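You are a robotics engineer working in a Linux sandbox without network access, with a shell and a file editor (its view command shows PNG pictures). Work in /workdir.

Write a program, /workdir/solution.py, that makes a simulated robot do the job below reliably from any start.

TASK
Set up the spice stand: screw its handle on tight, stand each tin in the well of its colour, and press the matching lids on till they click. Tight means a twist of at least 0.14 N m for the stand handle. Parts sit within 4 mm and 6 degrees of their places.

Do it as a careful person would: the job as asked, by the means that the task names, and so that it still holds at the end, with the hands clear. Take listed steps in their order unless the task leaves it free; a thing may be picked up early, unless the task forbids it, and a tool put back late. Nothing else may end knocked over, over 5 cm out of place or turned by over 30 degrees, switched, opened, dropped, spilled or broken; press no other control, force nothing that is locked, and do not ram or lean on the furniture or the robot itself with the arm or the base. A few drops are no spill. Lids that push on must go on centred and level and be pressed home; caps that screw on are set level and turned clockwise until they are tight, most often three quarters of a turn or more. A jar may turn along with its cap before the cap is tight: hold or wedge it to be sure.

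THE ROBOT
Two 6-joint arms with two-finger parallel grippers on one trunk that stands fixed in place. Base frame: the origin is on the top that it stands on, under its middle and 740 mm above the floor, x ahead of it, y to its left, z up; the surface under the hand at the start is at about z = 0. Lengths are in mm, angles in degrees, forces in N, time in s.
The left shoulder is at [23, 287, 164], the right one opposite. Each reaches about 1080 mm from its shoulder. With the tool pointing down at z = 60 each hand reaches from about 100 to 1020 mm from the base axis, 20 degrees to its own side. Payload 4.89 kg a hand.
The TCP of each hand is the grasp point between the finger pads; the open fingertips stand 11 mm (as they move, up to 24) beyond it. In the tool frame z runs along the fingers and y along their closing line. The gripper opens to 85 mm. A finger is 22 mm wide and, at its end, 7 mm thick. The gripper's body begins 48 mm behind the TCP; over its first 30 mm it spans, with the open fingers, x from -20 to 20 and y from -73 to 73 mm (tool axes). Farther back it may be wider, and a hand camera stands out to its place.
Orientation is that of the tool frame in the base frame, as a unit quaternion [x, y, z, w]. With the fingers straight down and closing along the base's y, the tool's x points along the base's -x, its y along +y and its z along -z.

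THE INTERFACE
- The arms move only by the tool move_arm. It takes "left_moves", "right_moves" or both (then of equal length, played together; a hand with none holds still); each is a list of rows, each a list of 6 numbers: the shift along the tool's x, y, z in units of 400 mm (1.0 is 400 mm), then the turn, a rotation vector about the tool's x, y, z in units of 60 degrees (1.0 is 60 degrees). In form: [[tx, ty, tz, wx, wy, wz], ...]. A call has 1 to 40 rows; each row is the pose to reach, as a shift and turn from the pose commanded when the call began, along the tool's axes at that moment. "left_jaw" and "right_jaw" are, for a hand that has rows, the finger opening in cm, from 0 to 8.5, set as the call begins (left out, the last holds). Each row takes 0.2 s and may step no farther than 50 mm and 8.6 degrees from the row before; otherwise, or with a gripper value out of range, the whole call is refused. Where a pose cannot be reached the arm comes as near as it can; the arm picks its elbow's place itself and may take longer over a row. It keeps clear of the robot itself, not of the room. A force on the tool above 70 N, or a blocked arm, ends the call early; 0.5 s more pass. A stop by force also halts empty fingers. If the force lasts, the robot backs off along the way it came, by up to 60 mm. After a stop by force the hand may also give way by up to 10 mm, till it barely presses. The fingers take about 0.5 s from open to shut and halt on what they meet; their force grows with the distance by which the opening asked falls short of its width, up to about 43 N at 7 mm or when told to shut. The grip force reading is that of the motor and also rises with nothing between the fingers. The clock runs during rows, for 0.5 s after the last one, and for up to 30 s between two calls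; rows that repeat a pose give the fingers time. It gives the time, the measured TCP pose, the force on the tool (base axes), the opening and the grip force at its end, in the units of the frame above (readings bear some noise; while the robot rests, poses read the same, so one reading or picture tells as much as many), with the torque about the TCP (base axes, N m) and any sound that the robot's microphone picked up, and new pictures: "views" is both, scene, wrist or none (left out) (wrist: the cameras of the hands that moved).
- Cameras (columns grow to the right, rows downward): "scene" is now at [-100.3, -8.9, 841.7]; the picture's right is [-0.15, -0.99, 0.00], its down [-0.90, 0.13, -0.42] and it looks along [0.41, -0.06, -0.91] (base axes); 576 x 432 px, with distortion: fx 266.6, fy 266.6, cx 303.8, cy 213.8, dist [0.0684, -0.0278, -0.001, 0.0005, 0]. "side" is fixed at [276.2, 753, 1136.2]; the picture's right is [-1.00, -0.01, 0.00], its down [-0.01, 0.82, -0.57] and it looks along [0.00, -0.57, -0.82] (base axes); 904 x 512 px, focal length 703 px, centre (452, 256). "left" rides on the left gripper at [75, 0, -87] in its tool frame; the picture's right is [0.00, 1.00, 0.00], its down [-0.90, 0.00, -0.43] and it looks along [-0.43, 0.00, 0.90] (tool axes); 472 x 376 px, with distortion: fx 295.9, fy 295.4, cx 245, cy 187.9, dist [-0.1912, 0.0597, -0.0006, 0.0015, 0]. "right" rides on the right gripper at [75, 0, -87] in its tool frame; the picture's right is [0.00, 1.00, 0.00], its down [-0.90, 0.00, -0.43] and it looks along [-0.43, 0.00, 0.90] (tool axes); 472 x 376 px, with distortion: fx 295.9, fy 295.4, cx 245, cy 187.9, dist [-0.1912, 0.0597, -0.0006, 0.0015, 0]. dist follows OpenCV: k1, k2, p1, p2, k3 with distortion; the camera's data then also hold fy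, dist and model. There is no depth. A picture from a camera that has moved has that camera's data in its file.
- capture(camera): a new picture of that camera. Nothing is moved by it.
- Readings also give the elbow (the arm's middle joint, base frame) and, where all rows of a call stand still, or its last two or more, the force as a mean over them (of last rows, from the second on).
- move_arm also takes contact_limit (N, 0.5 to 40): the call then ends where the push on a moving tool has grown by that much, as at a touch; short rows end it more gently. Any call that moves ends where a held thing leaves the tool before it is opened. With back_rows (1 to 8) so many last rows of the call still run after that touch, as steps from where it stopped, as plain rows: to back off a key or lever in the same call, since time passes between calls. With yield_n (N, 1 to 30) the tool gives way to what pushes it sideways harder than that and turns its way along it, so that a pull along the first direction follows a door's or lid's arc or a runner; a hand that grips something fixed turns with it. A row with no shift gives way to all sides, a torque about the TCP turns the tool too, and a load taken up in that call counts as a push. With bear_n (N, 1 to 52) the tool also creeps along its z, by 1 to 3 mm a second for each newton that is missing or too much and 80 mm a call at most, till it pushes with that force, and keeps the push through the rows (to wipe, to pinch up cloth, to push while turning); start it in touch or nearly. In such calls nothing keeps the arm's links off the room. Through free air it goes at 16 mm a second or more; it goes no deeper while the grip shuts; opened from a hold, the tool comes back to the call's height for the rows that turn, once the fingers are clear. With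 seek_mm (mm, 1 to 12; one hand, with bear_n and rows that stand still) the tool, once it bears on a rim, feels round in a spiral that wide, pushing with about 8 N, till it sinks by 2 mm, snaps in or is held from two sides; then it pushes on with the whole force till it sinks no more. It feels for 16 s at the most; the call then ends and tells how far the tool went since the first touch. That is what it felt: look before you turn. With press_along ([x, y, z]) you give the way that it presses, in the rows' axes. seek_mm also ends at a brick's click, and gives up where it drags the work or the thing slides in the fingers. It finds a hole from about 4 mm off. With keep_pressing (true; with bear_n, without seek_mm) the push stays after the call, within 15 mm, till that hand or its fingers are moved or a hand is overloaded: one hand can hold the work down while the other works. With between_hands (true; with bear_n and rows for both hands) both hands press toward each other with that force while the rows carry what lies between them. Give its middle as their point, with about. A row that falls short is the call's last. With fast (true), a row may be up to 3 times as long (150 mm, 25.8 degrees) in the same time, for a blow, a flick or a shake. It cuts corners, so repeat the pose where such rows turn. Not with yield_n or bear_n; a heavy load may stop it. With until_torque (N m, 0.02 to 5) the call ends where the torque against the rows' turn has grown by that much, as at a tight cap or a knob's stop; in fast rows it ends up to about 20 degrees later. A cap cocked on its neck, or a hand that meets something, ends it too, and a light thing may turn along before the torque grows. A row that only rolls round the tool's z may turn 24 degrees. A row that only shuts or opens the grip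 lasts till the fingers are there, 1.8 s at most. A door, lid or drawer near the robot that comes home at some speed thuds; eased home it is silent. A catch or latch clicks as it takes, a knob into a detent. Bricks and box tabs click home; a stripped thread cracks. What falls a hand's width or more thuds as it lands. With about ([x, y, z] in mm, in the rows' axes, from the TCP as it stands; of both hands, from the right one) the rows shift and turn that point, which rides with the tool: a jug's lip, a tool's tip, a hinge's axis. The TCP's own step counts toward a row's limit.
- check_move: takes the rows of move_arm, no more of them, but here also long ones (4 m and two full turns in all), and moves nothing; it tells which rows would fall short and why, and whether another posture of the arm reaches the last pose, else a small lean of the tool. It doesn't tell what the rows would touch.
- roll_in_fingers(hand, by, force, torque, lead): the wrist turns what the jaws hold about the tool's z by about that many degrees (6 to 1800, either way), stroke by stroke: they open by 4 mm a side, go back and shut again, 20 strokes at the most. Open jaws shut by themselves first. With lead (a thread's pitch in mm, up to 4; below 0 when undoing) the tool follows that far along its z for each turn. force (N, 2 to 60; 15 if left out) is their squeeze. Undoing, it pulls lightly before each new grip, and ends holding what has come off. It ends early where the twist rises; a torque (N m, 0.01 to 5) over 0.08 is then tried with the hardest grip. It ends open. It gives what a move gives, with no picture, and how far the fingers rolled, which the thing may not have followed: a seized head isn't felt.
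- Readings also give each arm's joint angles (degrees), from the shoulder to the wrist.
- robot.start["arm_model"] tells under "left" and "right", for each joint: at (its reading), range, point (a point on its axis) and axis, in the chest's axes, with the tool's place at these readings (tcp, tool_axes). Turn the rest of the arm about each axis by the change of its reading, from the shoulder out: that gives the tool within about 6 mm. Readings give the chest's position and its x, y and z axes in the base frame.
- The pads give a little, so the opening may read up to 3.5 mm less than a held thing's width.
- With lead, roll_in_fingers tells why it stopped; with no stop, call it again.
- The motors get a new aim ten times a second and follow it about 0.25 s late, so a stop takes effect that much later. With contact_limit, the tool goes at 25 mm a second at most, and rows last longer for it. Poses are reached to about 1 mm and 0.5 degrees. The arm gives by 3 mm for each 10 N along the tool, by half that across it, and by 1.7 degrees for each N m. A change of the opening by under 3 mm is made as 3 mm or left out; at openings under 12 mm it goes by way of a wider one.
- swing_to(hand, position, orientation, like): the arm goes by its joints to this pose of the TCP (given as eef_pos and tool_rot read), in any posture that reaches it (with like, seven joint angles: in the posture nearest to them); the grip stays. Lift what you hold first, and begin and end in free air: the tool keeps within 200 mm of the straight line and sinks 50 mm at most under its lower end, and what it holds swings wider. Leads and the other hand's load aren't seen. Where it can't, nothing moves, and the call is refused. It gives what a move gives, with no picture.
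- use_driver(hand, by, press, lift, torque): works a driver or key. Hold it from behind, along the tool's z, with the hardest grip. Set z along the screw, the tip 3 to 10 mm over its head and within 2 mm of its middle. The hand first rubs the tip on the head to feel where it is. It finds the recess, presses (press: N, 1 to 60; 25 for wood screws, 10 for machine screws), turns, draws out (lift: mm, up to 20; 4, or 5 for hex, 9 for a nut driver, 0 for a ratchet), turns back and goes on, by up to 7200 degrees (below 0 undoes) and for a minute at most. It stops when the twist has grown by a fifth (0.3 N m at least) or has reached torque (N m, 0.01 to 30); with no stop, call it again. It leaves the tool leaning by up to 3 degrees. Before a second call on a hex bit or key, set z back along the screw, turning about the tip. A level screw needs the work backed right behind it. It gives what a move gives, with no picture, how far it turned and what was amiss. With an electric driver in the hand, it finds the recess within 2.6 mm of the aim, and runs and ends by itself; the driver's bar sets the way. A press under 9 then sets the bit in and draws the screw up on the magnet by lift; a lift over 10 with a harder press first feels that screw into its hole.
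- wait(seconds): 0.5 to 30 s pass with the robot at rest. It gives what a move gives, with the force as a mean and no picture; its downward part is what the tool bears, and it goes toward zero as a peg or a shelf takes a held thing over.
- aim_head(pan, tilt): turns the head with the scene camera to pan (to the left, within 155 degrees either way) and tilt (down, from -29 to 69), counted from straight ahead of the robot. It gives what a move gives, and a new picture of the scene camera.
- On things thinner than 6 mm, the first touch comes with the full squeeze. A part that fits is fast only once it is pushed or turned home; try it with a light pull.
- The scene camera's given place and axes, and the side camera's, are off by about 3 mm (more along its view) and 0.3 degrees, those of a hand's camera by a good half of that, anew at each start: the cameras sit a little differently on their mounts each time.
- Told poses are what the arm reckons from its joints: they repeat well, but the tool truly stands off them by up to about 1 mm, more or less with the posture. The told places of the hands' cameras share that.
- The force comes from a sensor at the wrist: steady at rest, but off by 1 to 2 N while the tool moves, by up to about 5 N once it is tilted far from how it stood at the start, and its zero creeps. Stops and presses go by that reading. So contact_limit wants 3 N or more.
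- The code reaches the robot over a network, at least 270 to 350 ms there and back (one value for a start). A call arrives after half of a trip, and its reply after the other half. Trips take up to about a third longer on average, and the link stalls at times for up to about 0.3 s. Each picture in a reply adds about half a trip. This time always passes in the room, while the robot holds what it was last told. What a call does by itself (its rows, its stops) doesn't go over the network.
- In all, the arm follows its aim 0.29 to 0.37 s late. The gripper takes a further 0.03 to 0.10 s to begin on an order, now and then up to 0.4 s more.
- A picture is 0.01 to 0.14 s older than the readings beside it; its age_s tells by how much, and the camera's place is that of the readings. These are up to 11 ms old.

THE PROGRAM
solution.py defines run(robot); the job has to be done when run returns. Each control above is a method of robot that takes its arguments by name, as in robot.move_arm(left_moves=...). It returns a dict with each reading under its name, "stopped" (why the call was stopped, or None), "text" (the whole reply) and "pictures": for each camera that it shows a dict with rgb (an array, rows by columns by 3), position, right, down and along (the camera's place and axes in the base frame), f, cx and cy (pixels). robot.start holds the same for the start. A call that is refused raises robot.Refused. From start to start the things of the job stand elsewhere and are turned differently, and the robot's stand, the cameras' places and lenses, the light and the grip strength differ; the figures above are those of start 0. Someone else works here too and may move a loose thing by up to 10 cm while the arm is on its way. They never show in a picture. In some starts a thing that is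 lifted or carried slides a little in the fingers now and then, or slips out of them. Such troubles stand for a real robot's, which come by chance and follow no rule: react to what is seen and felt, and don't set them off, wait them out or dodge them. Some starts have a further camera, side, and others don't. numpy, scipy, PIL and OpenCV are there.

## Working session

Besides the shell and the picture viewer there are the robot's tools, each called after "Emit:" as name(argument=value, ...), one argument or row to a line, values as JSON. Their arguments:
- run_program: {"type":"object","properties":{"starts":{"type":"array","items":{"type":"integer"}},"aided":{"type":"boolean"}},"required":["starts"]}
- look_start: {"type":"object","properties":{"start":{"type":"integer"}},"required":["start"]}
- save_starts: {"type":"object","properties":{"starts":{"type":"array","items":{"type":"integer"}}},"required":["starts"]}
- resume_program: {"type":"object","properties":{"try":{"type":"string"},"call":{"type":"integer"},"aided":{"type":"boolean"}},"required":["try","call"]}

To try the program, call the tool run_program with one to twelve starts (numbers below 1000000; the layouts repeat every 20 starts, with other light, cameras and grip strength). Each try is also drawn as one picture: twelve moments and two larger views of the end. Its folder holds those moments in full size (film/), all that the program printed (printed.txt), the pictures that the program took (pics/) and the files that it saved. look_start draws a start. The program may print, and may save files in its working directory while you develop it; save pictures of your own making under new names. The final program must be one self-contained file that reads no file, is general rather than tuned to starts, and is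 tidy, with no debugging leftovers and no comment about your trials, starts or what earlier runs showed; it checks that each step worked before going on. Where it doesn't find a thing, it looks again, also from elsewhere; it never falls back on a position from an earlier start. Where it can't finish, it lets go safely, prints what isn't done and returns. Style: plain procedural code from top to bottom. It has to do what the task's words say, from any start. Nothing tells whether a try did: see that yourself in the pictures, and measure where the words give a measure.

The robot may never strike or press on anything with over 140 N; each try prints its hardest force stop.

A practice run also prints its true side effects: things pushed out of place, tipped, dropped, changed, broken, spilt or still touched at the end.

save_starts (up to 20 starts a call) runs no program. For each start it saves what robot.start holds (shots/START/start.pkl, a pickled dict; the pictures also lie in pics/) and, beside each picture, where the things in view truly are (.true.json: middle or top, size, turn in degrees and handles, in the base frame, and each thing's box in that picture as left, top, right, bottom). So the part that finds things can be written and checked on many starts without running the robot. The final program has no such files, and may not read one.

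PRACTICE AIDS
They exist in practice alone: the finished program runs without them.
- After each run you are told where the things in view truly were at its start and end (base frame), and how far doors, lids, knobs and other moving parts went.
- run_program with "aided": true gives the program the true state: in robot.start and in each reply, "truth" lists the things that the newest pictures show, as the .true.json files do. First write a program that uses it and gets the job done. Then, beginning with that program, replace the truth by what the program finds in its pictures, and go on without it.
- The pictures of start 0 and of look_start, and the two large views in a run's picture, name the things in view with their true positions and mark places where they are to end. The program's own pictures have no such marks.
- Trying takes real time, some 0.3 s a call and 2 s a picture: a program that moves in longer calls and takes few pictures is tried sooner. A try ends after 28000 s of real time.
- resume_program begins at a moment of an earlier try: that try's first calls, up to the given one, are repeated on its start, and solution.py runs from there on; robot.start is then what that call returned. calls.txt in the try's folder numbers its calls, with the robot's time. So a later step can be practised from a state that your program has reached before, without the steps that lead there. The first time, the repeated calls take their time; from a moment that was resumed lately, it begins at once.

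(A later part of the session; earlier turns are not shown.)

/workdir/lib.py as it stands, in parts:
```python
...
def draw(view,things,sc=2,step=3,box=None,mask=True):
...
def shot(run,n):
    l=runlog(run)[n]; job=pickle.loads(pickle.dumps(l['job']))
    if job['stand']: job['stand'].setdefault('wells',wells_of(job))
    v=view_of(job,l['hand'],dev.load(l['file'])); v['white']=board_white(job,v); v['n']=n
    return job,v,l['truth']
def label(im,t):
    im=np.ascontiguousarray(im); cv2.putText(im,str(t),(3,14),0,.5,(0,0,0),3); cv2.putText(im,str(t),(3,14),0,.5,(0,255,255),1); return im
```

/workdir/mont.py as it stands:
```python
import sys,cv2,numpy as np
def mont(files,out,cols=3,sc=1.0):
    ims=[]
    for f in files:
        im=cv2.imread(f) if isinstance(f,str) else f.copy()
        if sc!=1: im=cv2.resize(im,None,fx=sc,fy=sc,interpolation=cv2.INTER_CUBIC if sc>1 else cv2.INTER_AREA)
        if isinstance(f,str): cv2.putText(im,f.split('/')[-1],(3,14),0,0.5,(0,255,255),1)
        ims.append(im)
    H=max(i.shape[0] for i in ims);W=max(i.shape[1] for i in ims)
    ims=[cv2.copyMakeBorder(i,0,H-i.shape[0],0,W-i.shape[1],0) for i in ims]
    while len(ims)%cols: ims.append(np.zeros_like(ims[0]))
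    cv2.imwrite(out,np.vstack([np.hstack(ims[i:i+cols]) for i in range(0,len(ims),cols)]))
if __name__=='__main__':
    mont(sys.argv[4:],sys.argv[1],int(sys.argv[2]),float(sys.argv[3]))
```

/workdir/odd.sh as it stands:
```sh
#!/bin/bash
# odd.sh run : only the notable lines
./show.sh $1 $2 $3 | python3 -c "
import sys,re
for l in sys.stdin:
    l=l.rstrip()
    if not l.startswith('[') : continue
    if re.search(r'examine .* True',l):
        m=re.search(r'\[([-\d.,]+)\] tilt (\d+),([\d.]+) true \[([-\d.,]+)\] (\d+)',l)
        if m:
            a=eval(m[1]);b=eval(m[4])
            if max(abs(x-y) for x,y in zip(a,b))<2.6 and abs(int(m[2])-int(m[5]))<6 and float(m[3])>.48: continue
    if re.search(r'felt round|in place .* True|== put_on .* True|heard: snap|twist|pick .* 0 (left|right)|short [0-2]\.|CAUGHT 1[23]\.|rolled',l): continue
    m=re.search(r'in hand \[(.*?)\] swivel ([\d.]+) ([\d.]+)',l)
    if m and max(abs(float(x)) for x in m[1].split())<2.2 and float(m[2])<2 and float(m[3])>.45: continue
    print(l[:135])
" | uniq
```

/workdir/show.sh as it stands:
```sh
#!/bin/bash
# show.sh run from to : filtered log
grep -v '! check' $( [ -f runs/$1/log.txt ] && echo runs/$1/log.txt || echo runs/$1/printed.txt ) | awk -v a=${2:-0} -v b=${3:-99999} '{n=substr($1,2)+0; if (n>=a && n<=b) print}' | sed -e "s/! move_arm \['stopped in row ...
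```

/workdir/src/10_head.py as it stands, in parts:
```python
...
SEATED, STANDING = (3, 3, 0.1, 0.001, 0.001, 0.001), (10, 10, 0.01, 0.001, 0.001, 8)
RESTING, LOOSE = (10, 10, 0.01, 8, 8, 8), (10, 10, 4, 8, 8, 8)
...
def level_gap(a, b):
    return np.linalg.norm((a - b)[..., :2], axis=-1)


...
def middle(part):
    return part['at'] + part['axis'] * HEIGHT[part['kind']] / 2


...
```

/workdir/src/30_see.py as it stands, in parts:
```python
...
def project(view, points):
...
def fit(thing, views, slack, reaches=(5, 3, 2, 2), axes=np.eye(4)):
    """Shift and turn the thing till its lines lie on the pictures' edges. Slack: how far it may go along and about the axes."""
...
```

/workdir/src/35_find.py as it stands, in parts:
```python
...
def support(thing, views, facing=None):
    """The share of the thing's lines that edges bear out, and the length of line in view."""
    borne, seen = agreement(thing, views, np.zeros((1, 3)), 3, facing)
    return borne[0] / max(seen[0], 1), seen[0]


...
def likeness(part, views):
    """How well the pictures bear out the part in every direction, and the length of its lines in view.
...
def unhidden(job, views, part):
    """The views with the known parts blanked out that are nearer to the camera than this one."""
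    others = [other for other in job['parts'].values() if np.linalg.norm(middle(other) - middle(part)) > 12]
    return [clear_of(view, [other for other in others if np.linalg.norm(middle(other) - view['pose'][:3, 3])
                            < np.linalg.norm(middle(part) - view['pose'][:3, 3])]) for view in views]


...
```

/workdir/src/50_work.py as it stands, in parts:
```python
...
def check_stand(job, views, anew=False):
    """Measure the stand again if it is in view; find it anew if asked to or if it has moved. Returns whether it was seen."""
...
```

Emit:
run_program(
  starts=[90,91,92,93,95,96,97,99,103,105,106,114],
  aided=true,
)

```text
start 90: the program ran to its end; ended at 836 s after 465 calls; force stops 0; side effects: none; picture: runs/034_start90/film.png
truly, at the start (base frame, mm): spice stand middle [399.0, -51.0, 30.0], turned -84.0 degrees; yellow spice tin middle [360.0, 277.0, 36.0], turned -140.0 degrees; red spice tin middle [244.0, 140.0, 36.0], turned 129.0 degrees; green spice tin middle [501.0, 259.0, 36.0], turned 99.0 degrees; white spice tin middle [216.0, 235.0, 36.0], turned 61.0 degrees; black spice tin middle [453.0, 133.0, 36.0], turned -72.0 degrees; purple spice tin middle [363.0, 133.0, 36.0], turned -90.0 degrees; yellow tin lid middle [273.0, -294.0, 17.0], turned 90.0 degrees; red tin lid middle [499.0, -348.0, 17.0], turned -95.0 degrees; green tin lid middle [382.0, -246.0, 17.0], turned 178.0 degrees; white tin lid middle [453.0, -212.0, 17.0], turned 90.0 degrees; black tin lid middle [203.0, -245.0, 14.0], turned -170.0 degrees; purple tin lid middle [308.0, -363.0, 17.0], turned 83.0 degrees; stand handle middle [366.0, -415.0, 15.0], turned -3.0 degrees; spice stand leaflet middle [638.0, -57.0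, 133.0], turned -91.0 degrees; white prep board middle [363.0, -47.0, 5.0], turned -90.0 degrees
truly, at the end (base frame, mm): spice stand middle [398.0, -52.0, 30.0], turned -84.0 degrees; yellow spice tin middle [406.0, -124.0, 48.0], turned 123.0 degrees; red spice tin middle [465.0, -81.0, 48.0], turned 83.0 degrees; green spice tin middle [458.0, -9.0, 48.0], turned 95.0 degrees; white spice tin middle [392.0, 19.0, 48.0], turned 4.0 degrees; black spice tin middle [332.0, -22.0, 48.0], turned -150.0 degrees; purple spice tin middle [339.0, -94.0, 48.0], turned -151.0 degrees; yellow tin lid middle [406.0, -124.0, 70.0], turned 59.0 degrees; red tin lid middle [465.0, -81.0, 70.0], turned -153.0 degrees; green tin lid middle [458.0, -9.0, 70.0], turned -27.0 degrees; white tin lid middle [392.0, 19.0, 70.0], turned 17.0 degrees; black tin lid middle [332.0, -22.0, 70.0], turned 79.0 degrees; purple tin lid middle [339.0, -94.0, 70.0], turned -173.0 degrees; stand handle middle [398.0, -52.0, 83.0], turned 142.0 degrees; green napkin middle [338.0, -614.0, 23.0], its own corners [[353.0, -617.0, 1.0], [371.0, -510.0, 1.0], [306.0, -545.0, 14.0], [321.0, -733.0, 1.0]], 23% lying open
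All done.

start 91: the program ran to its end; ended at 810 s after 439 calls; force stops 0; side effects: none; picture: runs/034_start91/film.png
truly, at the start (base frame, mm): spice stand middle [309.0, 16.0, 30.0], turned -171.0 degrees; yellow spice tin middle [398.0, 369.0, 32.0], turned 167.0 degrees; red spice tin middle [287.0, 300.0, 36.0], turned 37.0 degrees; green spice tin middle [483.0, 283.0, 31.0], turned -43.0 degrees; white spice tin middle [176.0, 337.0, 36.0], turned -14.0 degrees; black spice tin middle [411.0, 181.0, 36.0], turned 104.0 degrees; purple spice tin middle [313.0, 183.0, 36.0], turned -90.0 degrees; yellow tin lid middle [283.0, -345.0, 17.0], turned -18.0 degrees; red tin lid middle [329.0, -253.0, 17.0], turned -60.0 degrees; green tin lid middle [313.0, -162.0, 17.0], turned 90.0 degrees; white tin lid middle [430.0, -168.0, 17.0], turned -45.0 degrees; black tin lid middle [191.0, -155.0, 17.0], turned -114.0 degrees; purple tin lid middle [452.0, -309.0, 17.0], turned -90.0 degrees; stand handle middle [233.0, -244.0, 25.0], turned 104.0 degrees; spice stand leaflet middle [583.0, 9.0, 133.0], turned -89.0 degrees; white prep board middle [313.0, 3.0, 5.0], turned -90.0 degrees
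truly, at the end (base frame, mm): spice stand middle [308.0, 16.0, 30.0], turned -172.0 degrees; yellow spice tin middle [238.0, 5.0, 48.0], turned 77.0 degrees; red spice tin middle [281.0, -52.0, 48.0], turned -58.0 degrees; green spice tin middle [352.0, -42.0, 48.0], turned -87.0 degrees; white spice tin middle [381.0, 25.0, 48.0], turned -16.0 degrees; black spice tin middle [337.0, 82.0, 48.0], turned 72.0 degrees; purple spice tin middle [265.0, 73.0, 48.0], turned -12.0 degrees; yellow tin lid middle [238.0, 5.0, 70.0], turned 0.0 degrees; red tin lid middle [281.0, -52.0, 70.0], turned -96.0 degrees; green tin lid middle [352.0, -42.0, 70.0], turned 51.0 degrees; white tin lid middle [381.0, 25.0, 70.0], turned -55.0 degrees; black tin lid middle [337.0, 82.0, 70.0], turned -143.0 degrees; purple tin lid middle [265.0, 73.0, 70.0], turned -152.0 degrees; stand handle middle [308.0, 16.0, 83.0], turned -32.0 degrees; green napkin middle [288.0, -564.0, 23.0], its own corners [[303.0, -567.0, 1.0], [321.0, -460.0, 1.0], [256.0, -495.0, 14.0], [271.0, -683.0, 1.0]], 23% lying open
All done.

start 92: the program ran to its end; ended at 844 s after 438 calls; force stops 0; side effects: none; picture: runs/034_start92/film.png
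truly, at the start (base frame, mm): spice stand middle [363.0, 53.0, 30.0], turned -90.0 degrees; yellow spice tin middle [431.0, 402.0, 36.0], turned 137.0 degrees; red spice tin middle [332.0, 418.0, 32.0], turned 133.0 degrees; green spice tin middle [541.0, 314.0, 26.0], turned 104.0 degrees; white spice tin middle [196.0, 365.0, 32.0], turned 69.0 degrees; black spice tin middle [462.0, 213.0, 36.0], turned 137.0 degrees; purple spice tin middle [363.0, 233.0, 36.0], turned -90.0 degrees; yellow tin lid middle [476.0, -189.0, 17.0], turned -155.0 degrees; red tin lid middle [455.0, -302.0, 16.0], turned -49.0 degrees; green tin lid middle [363.0, -112.0, 17.0], turned 90.0 degrees; white tin lid middle [453.0, -112.0, 17.0], turned 90.0 degrees; black tin lid middle [378.0, -204.0, 17.0], turned -6.0 degrees; purple tin lid middle [336.0, -306.0, 15.0], turned -30.0 degrees; stand handle middle [208.0, -80.0, 22.0], turned -132.0 degrees; spice stand leaflet middle [633.0, 53.0, 133.0], turned -90.0 degrees; white prep board middle [363.0, 53.0, 5.0], turned -90.0 degrees
truly, at the end (base frame, mm): spice stand middle [362.0, 53.0, 30.0], turned -90.0 degrees; yellow spice tin middle [362.0, -20.0, 48.0], turned 38.0 degrees; red spice tin middle [426.0, 16.0, 48.0], turned -9.0 degrees; green spice tin middle [426.0, 88.0, 48.0], turned 143.0 degrees; white spice tin middle [364.0, 124.0, 48.0], turned -37.0 degrees; black spice tin middle [300.0, 88.0, 48.0], turned 114.0 degrees; purple spice tin middle [299.0, 17.0, 48.0], turned 177.0 degrees; yellow tin lid middle [362.0, -20.0, 70.0], turned 115.0 degrees; red tin lid middle [426.0, 16.0, 70.0], turned 7.0 degrees; green tin lid middle [426.0, 88.0, 70.0], turned 177.0 degrees; white tin lid middle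 [364.0, 124.0, 70.0], turned 119.0 degrees; black tin lid middle [300.0, 88.0, 70.0], turned 136.0 degrees; purple tin lid middle [299.0, 17.0, 70.0], turned 86.0 degrees; stand handle middle [362.0, 53.0, 83.0], turned -15.0 degrees; green napkin middle [338.0, -514.0, 23.0], its own corners [[353.0, -517.0, 1.0], [371.0, -410.0, 1.0], [306.0, -445.0, 14.0], [321.0, -633.0, 1.0]], 23% lying open
All done.

start 93: the program ran to its end; ended at 906 s after 497 calls; force stops 0; side effects: none; picture: runs/034_start93/film.png
truly, at the start (base frame, mm): spice stand middle [313.0, -47.0, 30.0], turned -90.0 degrees; yellow spice tin middle [313.0, 223.0, 36.0], turned -81.0 degrees; red spice tin middle [145.0, 142.0, 32.0], turned -125.0 degrees; green spice tin middle [382.0, 201.0, 36.0], turned -108.0 degrees; white spice tin middle [282.0, 350.0, 23.0], turned 174.0 degrees; black spice tin middle [415.0, 111.0, 36.0], turned -46.0 degrees; purple spice tin middle [313.0, 133.0, 36.0], turned -90.0 degrees; yellow tin lid middle [222.0, -319.0, 17.0], turned -6.0 degrees; red tin lid middle [261.0, -402.0, 16.0], turned -110.0 degrees; green tin lid middle [305.0, -257.0, 17.0], turned 0.0 degrees; white tin lid middle [403.0, -212.0, 17.0], turned 90.0 degrees; black tin lid middle [403.0, -294.0, 17.0], turned 99.0 degrees; purple tin lid middle [179.0, -223.0, 17.0], turned 77.0 degrees; stand handle middle [427.0, -411.0, 20.0], turned -123.0 degrees; spice stand leaflet middle [583.0, -47.0, 133.0], turned -90.0 degrees; white prep board middle [313.0, -47.0, 5.0], turned -90.0 degrees
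truly, at the end (base frame, mm): spice stand middle [313.0, -48.0, 30.0], turned -90.0 degrees; yellow spice tin middle [314.0, -121.0, 48.0], turned -127.0 degrees; red spice tin middle [376.0, -84.0, 48.0], turned -11.0 degrees; green spice tin middle [374.0, -11.0, 48.0], turned 154.0 degrees; white spice tin middle [314.0, 24.0, 48.0], turned 148.0 degrees; black spice tin middle [251.0, -12.0, 48.0], turned -105.0 degrees; purple spice tin middle [249.0, -85.0, 48.0], turned -108.0 degrees; yellow tin lid middle [314.0, -121.0, 70.0], turned -124.0 degrees; red tin lid middle [376.0, -84.0, 70.0], turned 3.0 degrees; green tin lid middle [374.0, -11.0, 70.0], turned -75.0 degrees; white tin lid middle [314.0, 24.0, 70.0], turned 146.0 degrees; black tin lid middle [251.0, -12.0, 70.0], turned -109.0 degrees; purple tin lid middle [249.0, -85.0, 70.0], turned -178.0 degrees; stand handle middle [313.0, -48.0, 83.0], turned 43.0 degrees; green napkin middle [288.0, -614.0, 23.0], its own corners [[303.0, -617.0, 1.0], [321.0, -510.0, 1.0], [256.0, -545.0, 14.0], [271.0, -733.0, 1.0]], 23% lying open; spice stand leaflet middle [583.0, -47.0, 133.0], turned -90.0 degrees
All done.

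start 95: the program ran to its end; ended at 799 s after 434 calls; force stops 0; side effects: none; picture: runs/034_start95/film.png
truly, at the start (base frame, mm): spice stand middle [304.0, 13.0, 30.0], turned -90.0 degrees; yellow spice tin middle [403.0, 389.0, 30.0], turned 146.0 degrees; red spice tin middle [242.0, 165.0, 36.0], turned 7.0 degrees; green spice tin middle [432.0, 311.0, 36.0], turned -169.0 degrees; white spice tin middle [166.0, 238.0, 36.0], turned 140.0 degrees; black spice tin middle [365.0, 199.0, 36.0], turned -5.0 degrees; purple spice tin middle [304.0, 193.0, 36.0], turned -90.0 degrees; yellow tin lid middle [214.0, -234.0, 17.0], turned 90.0 degrees; red tin lid middle [255.0, -298.0, 17.0], turned 92.0 degrees; green tin lid middle [304.0, -152.0, 17.0], turned 90.0 degrees; white tin lid middle [391.0, -198.0, 17.0], turned -138.0 degrees; black tin lid middle [214.0, -152.0, 17.0], turned 90.0 degrees; purple tin lid middle [418.0, -280.0, 17.0], turned 90.0 degrees; stand handle middle [327.0, -446.0, 15.0], turned -99.0 degrees; spice stand leaflet middle [573.0, -30.0, 133.0], turned -90.0 degrees
truly, at the end (base frame, mm): spice stand middle [305.0, 12.0, 30.0], turned -91.0 degrees; yellow spice tin middle [304.0, -59.0, 48.0], turned 106.0 degrees; red spice tin middle [367.0, -27.0, 48.0], turned -38.0 degrees; green spice tin middle [368.0, 46.0, 48.0], turned -169.0 degrees; white spice tin middle [306.0, 83.0, 48.0], turned 82.0 degrees; black spice tin middle [244.0, 49.0, 48.0], turned -70.0 degrees; purple spice tin middle [242.0, -23.0, 48.0], turned -110.0 degrees; yellow tin lid middle [304.0, -59.0, 70.0], turned 154.0 degrees; red tin lid middle [367.0, -27.0, 70.0], turned 116.0 degrees; green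 tin lid middle [368.0, 46.0, 70.0], turned 61.0 degrees; white tin lid middle [306.0, 83.0, 70.0], turned -93.0 degrees; black tin lid middle [244.0, 49.0, 70.0], turned 102.0 degrees; purple tin lid middle [242.0, -23.0, 70.0], turned 63.0 degrees; stand handle middle [305.0, 12.0, 83.0], turned -172.0 degrees; green napkin middle [288.0, -564.0, 23.0], its own corners [[303.0, -567.0, 1.0], [321.0, -460.0, 1.0], [256.0, -495.0, 14.0], [271.0, -683.0, 1.0]], 23% lying open
All done.

start 96: the program ran to its end; ended at 877 s after 476 calls; force stops 0; side effects: none; picture: runs/034_start96/film.png
truly, at the start (base frame, mm): spice stand middle [311.0, 1.0, 30.0], turned -89.0 degrees; yellow spice tin middle [319.0, 397.0, 23.0], turned 174.0 degrees; red spice tin middle [185.0, 176.0, 36.0], turned -121.0 degrees; green spice tin middle [507.0, 306.0, 23.0], turned -93.0 degrees; white spice tin middle [185.0, 255.0, 36.0], turned -72.0 degrees; black spice tin middle [429.0, 162.0, 36.0], turned -160.0 degrees; purple spice tin middle [308.0, 181.0, 36.0], turned -89.0 degrees; yellow tin lid middle [365.0, -274.0, 17.0], turned 99.0 degrees; red tin lid middle [455.0, -257.0, 17.0], turned 132.0 degrees; green tin lid middle [313.0, -164.0, 17.0], turned 91.0 degrees; white tin lid middle [403.0, -163.0, 17.0], turned 91.0 degrees; black tin lid middle [359.0, -356.0, 15.0], turned -25.0 degrees; purple tin lid middle [450.0, -349.0, 14.0], turned -101.0 degrees; stand handle middle [289.0, -247.0, 25.0], turned -21.0 degrees; spice stand leaflet middle [583.0, 3.0, 133.0], turned -90.0 degrees
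truly, at the end (base frame, mm): spice stand middle [311.0, 1.0, 30.0], turned -89.0 degrees; yellow spice tin middle [312.0, -72.0, 48.0], turned -87.0 degrees; red spice tin middle [375.0, -35.0, 48.0], turned -168.0 degrees; green spice tin middle [374.0, 37.0, 48.0], turned -115.0 degrees; white spice tin middle [311.0, 73.0, 48.0], turned -82.0 degrees; black spice tin middle [248.0, 37.0, 48.0], turned 131.0 degrees; purple spice tin middle [249.0, -36.0, 48.0], turned -174.0 degrees; yellow tin lid middle [312.0, -72.0, 70.0], turned 77.0 degrees; red tin lid middle [375.0, -35.0, 70.0], turned -171.0 degrees; green tin lid middle [374.0, 37.0, 70.0], turned -115.0 degrees; white tin lid middle [311.0, 73.0, 70.0], turned 160.0 degrees; black tin lid middle [248.0, 37.0, 70.0], turned 36.0 degrees; purple tin lid middle [249.0, -36.0, 70.0], turned -31.0 degrees; stand handle middle [311.0, 1.0, 83.0], turned 122.0 degrees; green napkin middle [288.0, -564.0, 23.0], its own corners [[303.0, -567.0, 1.0], [321.0, -460.0, 1.0], [256.0, -495.0, 14.0], [271.0, -683.0, 1.0]], 23% lying open
All done.

start 97: the program ran to its end; ended at 970 s after 574 calls; force stops 0; side effects: none; picture: runs/034_start97/film.png
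truly, at the start (base frame, mm): spice stand middle [313.0, 3.0, 30.0], turned -90.0 degrees; yellow spice tin middle [328.0, 289.0, 36.0], turned -25.0 degrees; red spice tin middle [114.0, 150.0, 23.0], turned 91.0 degrees; green spice tin middle [322.0, 376.0, 31.0], turned 132.0 degrees; white spice tin middle [143.0, 265.0, 31.0], turned -23.0 degrees; black spice tin middle [403.0, 183.0, 36.0], turned -72.0 degrees; purple spice tin middle [325.0, 199.0, 36.0], turned 34.0 degrees; yellow tin lid middle [232.0, -276.0, 17.0], turned -175.0 degrees; red tin lid middle [403.0, -244.0, 17.0], turned 90.0 degrees; green tin lid middle [313.0, -162.0, 17.0], turned 90.0 degrees; white tin lid middle [424.0, -167.0, 17.0], turned 94.0 degrees; black tin lid middle [242.0, -161.0, 17.0], turned 21.0 degrees; purple tin lid middle [313.0, -244.0, 17.0], turned 90.0 degrees; stand handle middle [416.0, -326.0, 25.0], turned 151.0 degrees; spice stand leaflet middle [584.0, 4.0, 133.0], turned -89.0 degrees; white prep board middle [313.0, 3.0, 5.0], turned -90.0 degrees
truly, at the end (base frame, mm): spice stand middle [312.0, 3.0, 30.0], turned -95.0 degrees; yellow spice tin middle [307.0, -70.0, 48.0], turned -129.0 degrees; red spice tin middle [372.0, -39.0, 48.0], turned -51.0 degrees; green spice tin middle [379.0, 33.0, 48.0], turned 89.0 degrees; white spice tin middle [319.0, 74.0, 48.0], turned 133.0 degrees; black spice tin middle [255.0, 44.0, 48.0], turned 36.0 degrees; purple spice tin middle [248.0, -27.0, 48.0], turned -69.0 degrees; yellow tin lid middle [307.0, -70.0, 70.0], turned -124.0 degrees; red tin lid middle [372.0, -39.0, 70.0], turned 73.0 degrees; green tin lid middle [379.0, 33.0, 70.0], turned 146.0 degrees; white tin lid middle [319.0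, 74.0, 70.0], turned 150.0 degrees; black tin lid middle [255.0, 44.0, 70.0], turned -24.0 degrees; purple tin lid middle [248.0, -27.0, 70.0], turned 128.0 degrees; stand handle middle [312.0, 3.0, 83.0], turned -171.0 degrees; green napkin middle [288.0, -564.0, 23.0], its own corners [[303.0, -567.0, 1.0], [321.0, -460.0, 1.0], [256.0, -495.0, 14.0], [271.0, -683.0, 1.0]], 23% lying open
Not done: handle

start 99: the program ran to its end; ended at 884 s after 516 calls; force stops 0; side effects: none; picture: runs/034_start99/film.png
truly, at the start (base frame, mm): spice stand middle [347.0, 62.0, 30.0], turned 13.0 degrees; yellow spice tin middle [391.0, 421.0, 32.0], turned -43.0 degrees; red spice tin middle [273.0, 233.0, 36.0], turned -108.0 degrees; green spice tin middle [509.0, 369.0, 36.0], turned -144.0 degrees; white spice tin middle [280.0, 451.0, 23.0], turned 175.0 degrees; black spice tin middle [436.0, 257.0, 36.0], turned 60.0 degrees; purple spice tin middle [347.0, 267.0, 36.0], turned -145.0 degrees; yellow tin lid middle [338.0, -308.0, 14.0], turned 84.0 degrees; red tin lid middle [381.0, -211.0, 17.0], turned 107.0 degrees; green tin lid middle [351.0, -120.0, 17.0], turned 133.0 degrees; white tin lid middle [453.0, -112.0, 17.0], turned 90.0 degrees; black tin lid middle [205.0, -136.0, 15.0], turned -11.0 degrees; purple tin lid middle [495.0, -298.0, 15.0], turned 121.0 degrees; stand handle middle [278.0, -213.0, 25.0], turned -50.0 degrees; spice stand leaflet middle [629.0, 33.0, 133.0], turned -89.0 degrees; white prep board middle [363.0, 53.0, 5.0], turned -90.0 degrees
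truly, at the end (base frame, mm): spice stand middle [347.0, 62.0, 30.0], turned 13.0 degrees; yellow spice tin middle [417.0, 79.0, 48.0], turned -136.0 degrees; red spice tin middle [369.0, 131.0, 48.0], turned -44.0 degrees; green spice tin middle [299.0, 115.0, 48.0], turned 123.0 degrees; white spice tin middle [278.0, 46.0, 48.0], turned -111.0 degrees; black spice tin middle [325.0, -8.0, 48.0], turned -18.0 degrees; purple spice tin middle [395.0, 8.0, 48.0], turned 141.0 degrees; yellow tin lid middle [417.0, 79.0, 70.0], turned -177.0 degrees; red tin lid middle [369.0, 131.0, 70.0], turned 138.0 degrees; green tin lid middle [299.0, 115.0, 70.0], turned 46.0 degrees; white tin lid middle [278.0, 46.0, 70.0], turned 84.0 degrees; black tin lid middle [325.0, -8.0, 70.0], turned -62.0 degrees; purple tin lid middle [395.0, 8.0, 70.0], turned -62.0 degrees; stand handle middle [347.0, 62.0, 83.0], turned 119.0 degrees; green napkin middle [338.0, -514.0, 23.0], its own corners [[353.0, -517.0, 1.0], [371.0, -410.0, 1.0], [306.0, -445.0, 14.0], [321.0, -633.0, 1.0]], 23% lying open
All done.

start 103: the program ran to its end; ended at 932 s after 516 calls; force stops 0; side effects: none; picture: runs/034_start103/film.png
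truly, at the start (base frame, mm): spice stand middle [316.0, 17.0, 30.0], turned -91.0 degrees; yellow spice tin middle [320.0, 287.0, 36.0], turned -82.0 degrees; red spice tin middle [218.0, 190.0, 36.0], turned -142.0 degrees; green spice tin middle [370.0, 359.0, 36.0], turned 149.0 degrees; white spice tin middle [253.0, 309.0, 36.0], turned -83.0 degrees; black spice tin middle [409.0, 196.0, 36.0], turned -73.0 degrees; purple spice tin middle [305.0, 216.0, 36.0], turned 139.0 degrees; yellow tin lid middle [213.0, -255.0, 17.0], turned -152.0 degrees; red tin lid middle [421.0, -290.0, 17.0], turned -22.0 degrees; green tin lid middle [315.0, -177.0, 17.0], turned -108.0 degrees; white tin lid middle [440.0, -165.0, 17.0], turned 176.0 degrees; black tin lid middle [234.0, -158.0, 17.0], turned -104.0 degrees; purple tin lid middle [292.0, -292.0, 17.0], turned 175.0 degrees; stand handle middle [278.0, -357.0, 15.0], turned -88.0 degrees; spice stand leaflet middle [587.0, 56.0, 133.0], turned -91.0 degrees; white prep board middle [316.0, 17.0, 5.0], turned -91.0 degrees
truly, at the end (base frame, mm): spice stand middle [315.0, 16.0, 30.0], turned -96.0 degrees; yellow spice tin middle [306.0, -56.0, 48.0], turned -131.0 degrees; red spice tin middle [374.0, -27.0, 48.0], turned 173.0 degrees; green spice tin middle [382.0, 45.0, 48.0], turned 151.0 degrees; white spice tin middle [323.0, 87.0, 48.0], turned -170.0 degrees; black spice tin middle [257.0, 59.0, 48.0], turned -87.0 degrees; purple spice tin middle [250.0, -12.0, 48.0], turned 64.0 degrees; yellow tin lid middle [306.0, -56.0, 70.0], turned 179.0 degrees; red tin lid middle [374.0, -27.0, 70.0], turned -40.0 degrees; green tin lid middle [382.0, 45.0, 70.0], turned 51.0 degrees; white tin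 lid middle [323.0, 87.0, 70.0], turned -120.0 degrees; black tin lid middle [257.0, 59.0, 70.0], turned 10.0 degrees; purple tin lid middle [250.0, -12.0, 70.0], turned -101.0 degrees; stand handle middle [315.0, 16.0, 83.0], turned 81.0 degrees; green napkin middle [288.0, -564.0, 23.0], its own corners [[303.0, -567.0, 1.0], [321.0, -460.0, 1.0], [256.0, -495.0, 14.0], [271.0, -683.0, 1.0]], 23% lying open
All done.

start 105: the program ran to its end; ended at 771 s after 450 calls; force stops 0; side effects: none; picture: runs/034_start105/film.png
truly, at the start (base frame, mm): spice stand middle [313.0, 3.0, 30.0], turned -90.0 degrees; yellow spice tin middle [360.0, 352.0, 36.0], turned -82.0 degrees; red spice tin middle [210.0, 202.0, 36.0], turned -128.0 degrees; green spice tin middle [330.0, 268.0, 36.0], turned -174.0 degrees; white spice tin middle [140.0, 308.0, 26.0], turned 84.0 degrees; black spice tin middle [432.0, 173.0, 36.0], turned 118.0 degrees; purple spice tin middle [303.0, 161.0, 36.0], turned 26.0 degrees; yellow tin lid middle [384.0, -313.0, 17.0], turned 42.0 degrees; red tin lid middle [281.0, -342.0, 17.0], turned 161.0 degrees; green tin lid middle [348.0, -170.0, 17.0], turned -143.0 degrees; white tin lid middle [441.0, -163.0, 17.0], turned 175.0 degrees; black tin lid middle [199.0, -158.0, 17.0], turned -62.0 degrees; purple tin lid middle [470.0, -297.0, 15.0], turned 35.0 degrees; stand handle middle [376.0, -238.0, 25.0], turned 33.0 degrees; spice stand leaflet middle [583.0, 3.0, 133.0], turned -90.0 degrees; white prep board middle [313.0, 3.0, 5.0], turned -90.0 degrees
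truly, at the end (base frame, mm): spice stand middle [312.0, 2.0, 30.0], turned -90.0 degrees; yellow spice tin middle [313.0, -71.0, 48.0], turned 171.0 degrees; red spice tin middle [375.0, -35.0, 48.0], turned -178.0 degrees; green spice tin middle [376.0, 37.0, 48.0], turned -176.0 degrees; white spice tin middle [313.0, 74.0, 48.0], turned 49.0 degrees; black spice tin middle [249.0, 39.0, 48.0], turned 52.0 degrees; purple spice tin middle [249.0, -34.0, 48.0], turned -65.0 degrees; yellow tin lid middle [313.0, -71.0, 70.0], turned 125.0 degrees; red tin lid middle [375.0, -35.0, 70.0], turned -171.0 degrees; green tin lid middle [376.0, 37.0, 70.0], turned -171.0 degrees; white tin lid middle [313.0, 74.0, 70.0], turned -114.0 degrees; black tin lid middle [249.0, 39.0, 70.0], turned -103.0 degrees; purple tin lid middle [249.0, -34.0, 70.0], turned 35.0 degrees; stand handle middle [312.0, 2.0, 83.0], turned -30.0 degrees; green napkin middle [288.0, -564.0, 23.0], its own corners [[303.0, -567.0, 1.0], [321.0, -460.0, 1.0], [256.0, -495.0, 14.0], [271.0, -683.0, 1.0]], 23% lying open
All done.

start 106: the program ran to its end; ended at 786 s after 435 calls; force stops 0; side effects: none; picture: runs/034_start106/film.png
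truly, at the start (base frame, mm): spice stand middle [341.0, -8.0, 30.0], turned -177.0 degrees; yellow spice tin middle [379.0, 369.0, 32.0], turned 131.0 degrees; red spice tin middle [211.0, 159.0, 36.0], turned 80.0 degrees; green spice tin middle [315.0, 251.0, 36.0], turned 71.0 degrees; white spice tin middle [126.0, 238.0, 26.0], turned -36.0 degrees; black spice tin middle [405.0, 213.0, 36.0], turned -75.0 degrees; purple spice tin middle [300.0, 173.0, 36.0], turned -127.0 degrees; yellow tin lid middle [331.0, -243.0, 17.0], turned -65.0 degrees; red tin lid middle [470.0, -258.0, 15.0], turned -98.0 degrees; green tin lid middle [313.0, -162.0, 17.0], turned 90.0 degrees; white tin lid middle [403.0, -162.0, 17.0], turned 90.0 degrees; black tin lid middle [156.0, -128.0, 15.0], turned 16.0 degrees; purple tin lid middle [300.0, -330.0, 17.0], turned 153.0 degrees; stand handle middle [407.0, -324.0, 25.0], turned -26.0 degrees; spice stand leaflet middle [579.0, 68.0, 133.0], turned -89.0 degrees; white prep board middle [313.0, 3.0, 5.0], turned -90.0 degrees
truly, at the end (base frame, mm): spice stand middle [340.0, -8.0, 30.0], turned -177.0 degrees; yellow spice tin middle [269.0, -12.0, 48.0], turned 27.0 degrees; red spice tin middle [307.0, -73.0, 48.0], turned 18.0 degrees; green spice tin middle [380.0, -69.0, 48.0], turned -43.0 degrees; white spice tin middle [413.0, -4.0, 48.0], turned -37.0 degrees; black spice tin middle [372.0, 55.0, 48.0], turned -125.0 degrees; purple spice tin middle [301.0, 51.0, 48.0], turned -47.0 degrees; yellow tin lid middle [269.0, -12.0, 70.0], turned -101.0 degrees; red tin lid middle [307.0, -73.0, 70.0], turned -40.0 degrees; green tin lid middle [380.0, -69.0, 70.0], turned 113.0 degrees; white tin lid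 middle [413.0, -4.0, 70.0], turned 127.0 degrees; black tin lid middle [372.0, 55.0, 70.0], turned 77.0 degrees; purple tin lid middle [301.0, 51.0, 70.0], turned 153.0 degrees; stand handle middle [340.0, -8.0, 83.0], turned -11.0 degrees; green napkin middle [288.0, -564.0, 23.0], its own corners [[303.0, -567.0, 1.0], [321.0, -460.0, 1.0], [256.0, -495.0, 14.0], [271.0, -683.0, 1.0]], 23% lying open
All done.

start 114: the program ran to its end; ended at 885 s after 490 calls; force stops 0; side effects: none; picture: runs/034_start114/film.png
truly, at the start (base frame, mm): spice stand middle [363.0, -47.0, 30.0], turned -90.0 degrees; yellow spice tin middle [416.0, 206.0, 36.0], turned -55.0 degrees; red spice tin middle [335.0, 353.0, 23.0], turned 175.0 degrees; green spice tin middle [562.0, 251.0, 23.0], turned -99.0 degrees; white spice tin middle [176.0, 191.0, 26.0], turned 157.0 degrees; black spice tin middle [438.0, 120.0, 36.0], turned -36.0 degrees; purple spice tin middle [346.0, 128.0, 36.0], turned 58.0 degrees; yellow tin lid middle [273.0, -294.0, 17.0], turned 90.0 degrees; red tin lid middle [474.0, -342.0, 17.0], turned -102.0 degrees; green tin lid middle [373.0, -212.0, 17.0], turned 23.0 degrees; white tin lid middle [480.0, -217.0, 17.0], turned -45.0 degrees; black tin lid middle [256.0, -203.0, 17.0], turned 63.0 degrees; purple tin lid middle [382.0, -366.0, 17.0], turned -5.0 degrees; stand handle middle [302.0, -368.0, 25.0], turned -138.0 degrees; spice stand leaflet middle [633.0, -122.0, 133.0], turned -90.0 degrees; white prep board middle [363.0, -47.0, 5.0], turned -90.0 degrees
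truly, at the end (base frame, mm): spice stand middle [363.0, -47.0, 30.0], turned -90.0 degrees; yellow spice tin middle [363.0, -120.0, 48.0], turned -144.0 degrees; red spice tin middle [426.0, -83.0, 48.0], turned -132.0 degrees; green spice tin middle [426.0, -10.0, 48.0], turned 157.0 degrees; white spice tin middle [364.0, 25.0, 48.0], turned 141.0 degrees; black spice tin middle [300.0, -10.0, 48.0], turned -108.0 degrees; purple spice tin middle [299.0, -83.0, 48.0], turned -22.0 degrees; yellow tin lid middle [363.0, -120.0, 70.0], turned 58.0 degrees; red tin lid middle [426.0, -83.0, 70.0], turned 6.0 degrees; green tin lid middle [426.0, -10.0, 70.0], turned -17.0 degrees; white tin lid middle [364.0, 25.0, 70.0], turned 40.0 degrees; black tin lid middle [300.0, -10.0, 70.0], turned 80.0 degrees; purple tin lid middle [299.0, -83.0, 70.0], turned 32.0 degrees; stand handle middle [363.0, -47.0, 83.0], turned -81.0 degrees; green napkin middle [338.0, -614.0, 23.0], its own corners [[353.0, -617.0, 1.0], [371.0, -510.0, 1.0], [306.0, -545.0, 14.0], [321.0, -733.0, 1.0]], 23% lying open; spice stand leaflet middle [633.0, -122.0, 133.0], turned -90.0 degrees
All done.
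```

```bash
cd /workdir; ./show.sh 034_start97 44 175 | uniq -f2 | cut -c1-190 | head -70; for s in 90 91 92 93 95 96 97 99 103 105 106 114; do echo -n "$s: "; grep twist runs/034_start$s/log.txt | awk '{printf "%s ", $4}'; echo; done
```

```text
[44 59s] NAMING 13 13 missing []
[44 59s] survey True {left: [-1.9,-0.8,-3.8,-0.1,0.2,-0.1],right: [3.1,0.9,2.0,-0.1,0.0,-0.2]} stand [312.5 3.8 10. ] 90 missing []
[50 84s] examine handle True [416.2,-326.2,25.0] tilt 90,0.64 true [416.0,-326.0,25.0] 92
[52 86s] examine handle True [416.3,-326.2,25.0] tilt 90,0.62 true [416.0,-326.0,25.0] 92
[57 94s] pick handle 60 right 20.8 44
[61 101s] in hand [ 0.6 -0.3 -0.3] swivel 0.2 0.36 [424.9,-375.1,71.8] tilt 0
[66 110s] set down [ 390. -316. 83.]
[70 115s] examine handle True [425.8,-374.3,46.5] tilt 0,0.51 true [424.0,-375.0,47.0] 0
[72 118s] examine handle True [425.7,-374.1,46.5] tilt 0,0.52 true [424.0,-375.0,47.0] 0
[77 126s] in hand [ 1.3 -0.8 2. ] swivel 0.4 0.56 [426.6,-375.5,74.0] tilt 0
[77 126s] pick handle 0 right 28.8 
[85 138s] short 1.8 off [0.9 0.4] F [-0.2,-1.4,-3.0]
[86 138s] short 2.0 off [-0.5 0.1] F [-0.2,-1.4,-3.0]
[93 237s] ! roll_in_fingers [fingers rolled: 135.0,stopped: the twist at the wrist rose to the torque asked for] [312.1,2.5,126.9] F [0.1,0.0,-0.1] Mz -0.01 w 42.0
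[95 241s] twist 0.25
[97 244s] twist 0.26
[98 246s] twist 0.73
[101 249s] in place handle False [313.8,3.3,83.0] tilt 0 0.31 true [312.0,2.0,83.0] 0
[103 251s] in place handle False [313.9,3.2,83.0] tilt 0 0.24 true [312.0,2.0,83.0] 0
[103 251s] == put_on handle FAILED
[109 260s] examine white tin True [144.4,265.9,31.6] tilt 16,0.61 true [143.0,265.0,31.0] 16
[111 262s] examine white tin True [144.3,265.8,31.6] tilt 16,0.61 true [143.0,265.0,31.0] 16
[116 270s] pick white tin 0 right 45.6 
[119 273s] ! move_arm [stopped in row 6 right hand: the held thing left the tool] [288.5,125.5,129.5] F [-0.2,0.4,0.2] Mz 0.0 w 0.0
[120 275s] set down [288. 126. 180.]
[120 275s] == put_on white tin FAILED
[128 288s] NAMING 1 1 missing []
[128 288s] SEARCH white tin True [269.7,134.7,33.0] tilt 90 true [269.0,135.0,33.0] 90
[132 295s] examine white tin True [269.5,134.8,33.0] tilt 90,0.58 true [269.0,135.0,33.0] 90
[132 295s] pick white tin 60 FAILED 45.6 40
[137 304s] examine white tin True [268.2,135.3,33.0] tilt 90,0.54 true [269.0,135.0,33.0] 90
[139 307s] examine white tin True [268.1,135.2,33.0] tilt 90,0.53 true [269.0,135.0,33.0] 90
[144 315s] pick white tin 75 left 45.1 16
[152 326s] set down [233. 174. 101.]
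[156 329s] examine white tin True [225.0,175.1,33.0] tilt 90,0.55 true [226.0,175.0,33.0] 90
[158 331s] examine white tin True [224.6,175.2,33.0] tilt 90,0.56 true [226.0,175.0,33.0] 90
[163 339s] pick white tin 60 left 46.0 28
[167 344s] in hand [2. 0.2 0.3] swivel 0.2 0.57 [226.6,175.9,63.0] tilt 0
[172 354s] set down [204. 116. 71.]
90: roll_in_fingers 0.23 0.23 0.36 0.31 
91: roll_in_fingers 0.24 0.19 0.33 0.23 0.21 0.1 0.19 0.43 0.61 
92: roll_in_fingers 0.21 0.21 0.23 0.42 
93: roll_in_fingers 0.27 0.23 0.39 0.46 
95: roll_in_fingers 0.25 0.25 0.43 
96: roll_in_fingers 0.22 0.24 0.17 0.2 0.49 
97: roll_in_fingers 0.25 0.25 0.26 0.73 
99: roll_in_fingers 0.24 0.45 
103: roll_in_fingers 0.21 0.24 0.23 0.68 
105: roll_in_fingers 0.2 0.2 0.21 0.45 
106: roll_in_fingers 0.24 0.24 0.45 
114: roll_in_fingers 0.19 0.26 0.25 0.45 
```

```bash
cd /workdir && cat > /tmp/a.py <<'E'
exec(open('lib.py').read())
import re
np.set_printoptions(suppress=True,linewidth=200,precision=2)
ims=[]
for run in sorted(glob.glob('runs/03[14]_start*')+glob.glob('runs/029_start*')):
    run=run[5:]
    for m in re.finditer(r'\[(\d+) \d+s\] in place handle (\w+)',open(f'runs/{run}/log.txt').read()):
        n=int(m[1]); job,v,T=shot(run,n); h=job['parts']['handle']; check_stand(job,[v]); h=job['parts']['handle']
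        mine=unhidden(job,[v],h); lv=fit(h,mine,SEATED); lo=fit(h,mine,LOOSE)
        print(run[2:],n,m[2][0],'%.2f %.2f %.2f'%(support(lv,mine)[0],likeness(lv,mine)[0],support(lo,mine)[0]),round(float(level_gap(lv['at'],h['at'])),1),end=' | ')
        if m[2]=='False':
            c=project(v,middle(lv)); ims+= [label(draw(v,t,2,box=(c[0]-80,c[1]-80,160,160),mask=False),n) for t in ([],[lv])]
mont(ims,'v/a.png',4)
E
python3 /tmp/a.py
```

```text
9_start63 156 T 0.49 0.49 0.50 0.2 | 9_start68 100 T 0.54 0.54 0.54 0.6 | 9_start69 100 T 0.42 0.42 0.44 0.5 | 9_start70 125 T 0.44 0.44 0.46 0.2 | 9_start71 112 T 0.52 0.52 0.54 0.5 | 9_start72 108 T 0.45 0.45 0.50 0.3 | 9_start73 101 T 0.47 0.47 0.48 0.2 | 9_start75 104 T 0.44 0.44 0.48 0.4 | 9_start76 101 T 0.47 0.47 0.47 0.6 | 9_start77 100 T 0.46 0.46 0.48 0.7 | 9_start78 102 T 0.55 0.55 0.56 0.4 | 9_start79 100 T 0.48 0.48 0.48 0.9 | 1_start80 105 T 0.53 0.53 0.53 0.4 | 1_start81 101 T 0.52 0.52 0.52 0.7 | 1_start82 103 T 0.50 0.50 0.53 0.7 | 1_start83 197 T 0.34 0.34 0.39 0.5 | 1_start84 100 T 0.57 0.57 0.58 0.4 | 1_start85 100 T 0.56 0.56 0.56 0.6 | 1_start86 223 T 0.42 0.42 0.44 0.5 | 1_start87 99 T 0.63 0.63 0.62 0.6 | 1_start88 99 T 0.49 0.49 0.49 0.5 | 1_start89 100 T 0.48 0.48 0.53 0.3 | 1_start98 100 T 0.51 0.51 0.52 0.5 | 4_start103 156 T 0.46 0.46 0.50 0.1 | 4_start105 101 T 0.60 0.60 0.61 0.5 | 4_start106 126 T 0.49 0.49 0.51 1.2 | 4_start114 120 T 0.47 0.47 0.48 0.3 | 4_start90 126 T 0.40 0.40 0.45 0.4 | 4_start91 108 T 0.52 0.52 0.52 0.4 | 4_start92 102 T 0.44 0.44 0.51 0.1 | 4_start93 103 T 0.46 0.46 0.46 0.4 | 4_start95 102 T 0.41 0.41 0.40 1.0 | 4_start96 103 T 0.46 0.46 0.49 0.3 | 4_start97 101 F 0.32 0.32 0.37 0.4 | 4_start97 103 F 0.29 0.29 0.30 1.3 | 4_start99 100 T 0.48 0.48 0.49 0.7 | 
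```

View /workdir/v/a.png

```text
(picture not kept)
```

```bash
cd /workdir && for s in 90 91 92 93 95 96 97 99 103 105 106 114; do echo "== $s  lids straight/spiral: $(./show.sh 034_start$s | awk '/put_on black tin/{f=1} f' | grep -c 'CAUGHT \([4-9]\|1[01]\)\.')"; ./odd.sh 034_start$s | grep 'FAILED\|False\|NO \|SEARCH\|ROOM\|!\|SEAT\|CLEAR\|CRASH\|REFUSED\|swivel [1-9][0-9]' | grep -v 'rolled\|snap' | uniq -f2 | cut -c1-118; done
```

```text
== 90  lids straight/spiral: 2
[51 89s] pick handle 67 FAILED 0.0 27
[415 758s] examine black lid False GONE true [161.0,-308.0,7.0] 0
== 91  lids straight/spiral: 4
== 92  lids straight/spiral: 3
[154 354s] examine green tin False GONE true [592.0,330.0,26.0] 0
== 93  lids straight/spiral: 3
[329 619s] in hand [ 1.7 -0.8 -0.1] swivel 23.1 0.77 [262.4,-403.2,47.4] tilt 5
[428 769s] NO ROUTE right [ 444. -417. 290.] [ 315. -213. 330.]
== 95  lids straight/spiral: 2
== 96  lids straight/spiral: 6
[436 799s] in hand [1. 0.5 5.4] swivel 13.1 0.64 [249.3,-36.3,74.0] tilt 13
== 97  lids straight/spiral: 2
[101 249s] in place handle False [313.8,3.3,83.0] tilt 0 0.31 true [312.0,2.0,83.0] 0
[103 251s] in place handle False [313.9,3.2,83.0] tilt 0 0.24 true [312.0,2.0,83.0] 0
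[103 251s] == put_on handle FAILED
[119 273s] ! move_arm [stopped in row 6 right hand: the held thing left the tool] [288.5,125.5,129.5] F [-0.2,0.4,0.2]
[120 275s] == put_on white tin FAILED
[128 288s] SEARCH white tin True [269.7,134.7,33.0] tilt 90 true [269.0,135.0,33.0] 90
[132 295s] pick white tin 60 FAILED 45.6 40
[208 402s] ! move_arm [stopped in row 5 left hand: the held thing left the tool] [345.9,354.6,144.5] F [-0.3,0.0,0.3] 
[209 404s] == put_on green tin FAILED
[235 436s] SEARCH green tin True [352.5,380.9,26.0] tilt 0 true [353.0,380.0,26.0] 0
[311 562s] ! move_arm [stopped in row 2 left hand: the held thing left the tool] [327.6,289.5,89.1] F [-0.5,0.2,-1.0] 
[312 564s] pick yellow tin 0 FAILED 45.6
[318 569s] SEARCH yellow tin True [328.8,291.8,36.0] tilt 0 true [329.0,292.0,36.0] 0
== 99  lids straight/spiral: 3
[119 270s] NO ROUTE left [281. 458. 61.] [299. 383. 67.]
[135 281s] NO ROUTE left [280. 458. 61.] [299. 383. 67.]
[305 543s] SEARCH white lid True [453.1,-110.8,17.0] tilt 0 true [453.0,-112.0,17.0] 0
[426 748s] in hand [-6.2 -0.2 3.1] swivel 17.0 0.46 [495.8,-298.3,43.4] tilt 17
[429 751s] ! move_arm [stopped in row 7 right hand: the held thing left the tool] [494.5,-233.9,77.9] F [0.2,-0.2,0.0]
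[430 753s] == put_on purple lid FAILED
[458 782s] SEARCH purple lid True [499.5,-274.2,17.0] tilt 0 true [498.0,-275.0,17.0] 0
== 103  lids straight/spiral: 5
[67 95s] NO ROUTE right [ 443. -418. 290.] [ 367. -537. 290.]
[91 127s] NO ROUTE right [ 367. -537. 290.] [ 444. -417. 290.]
[93 139s] pick handle 60 FAILED 20.7 44
[168 356s] ! move_arm ["left hand out of reach,approached as far as the arm can: row 1 row 1: the arm would meet the r
[413 744s] in hand [-6.7 0.4 7.8] swivel 27.1 0.74 [372.9,-197.3,31.8] tilt 27
[484 870s] examine black lid False GONE true [224.0,-223.0,17.0] 0
== 105  lids straight/spiral: 0
[111 272s] ! move_arm ["right hand out of reach,approached as far as the arm can: row 7 row 7: the arm would meet the 
[112 273s] pick white tin 60 FAILED 28.8 28
[114 273s] NO ROUTE left [296. 192. 330.] [ 56. 823. 290.]
[120 287s] pick white tin 60 FAILED 28.8 28
[168 354s] examine green tin False GONE true [264.0,295.0,36.0] 0
== 106  lids straight/spiral: 1
[85 142s] ! move_arm [stopped in row 4 right hand: the held thing left the tool] [404.0,-159.2,163.9] F [-0.6,0.1,-0.3
[86 143s] == put_on handle FAILED
[92 148s] SEARCH handle True [403.9,-260.6,56.5] tilt 0 true [404.0,-261.0,57.0] 0
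== 114  lids straight/spiral: 0
```

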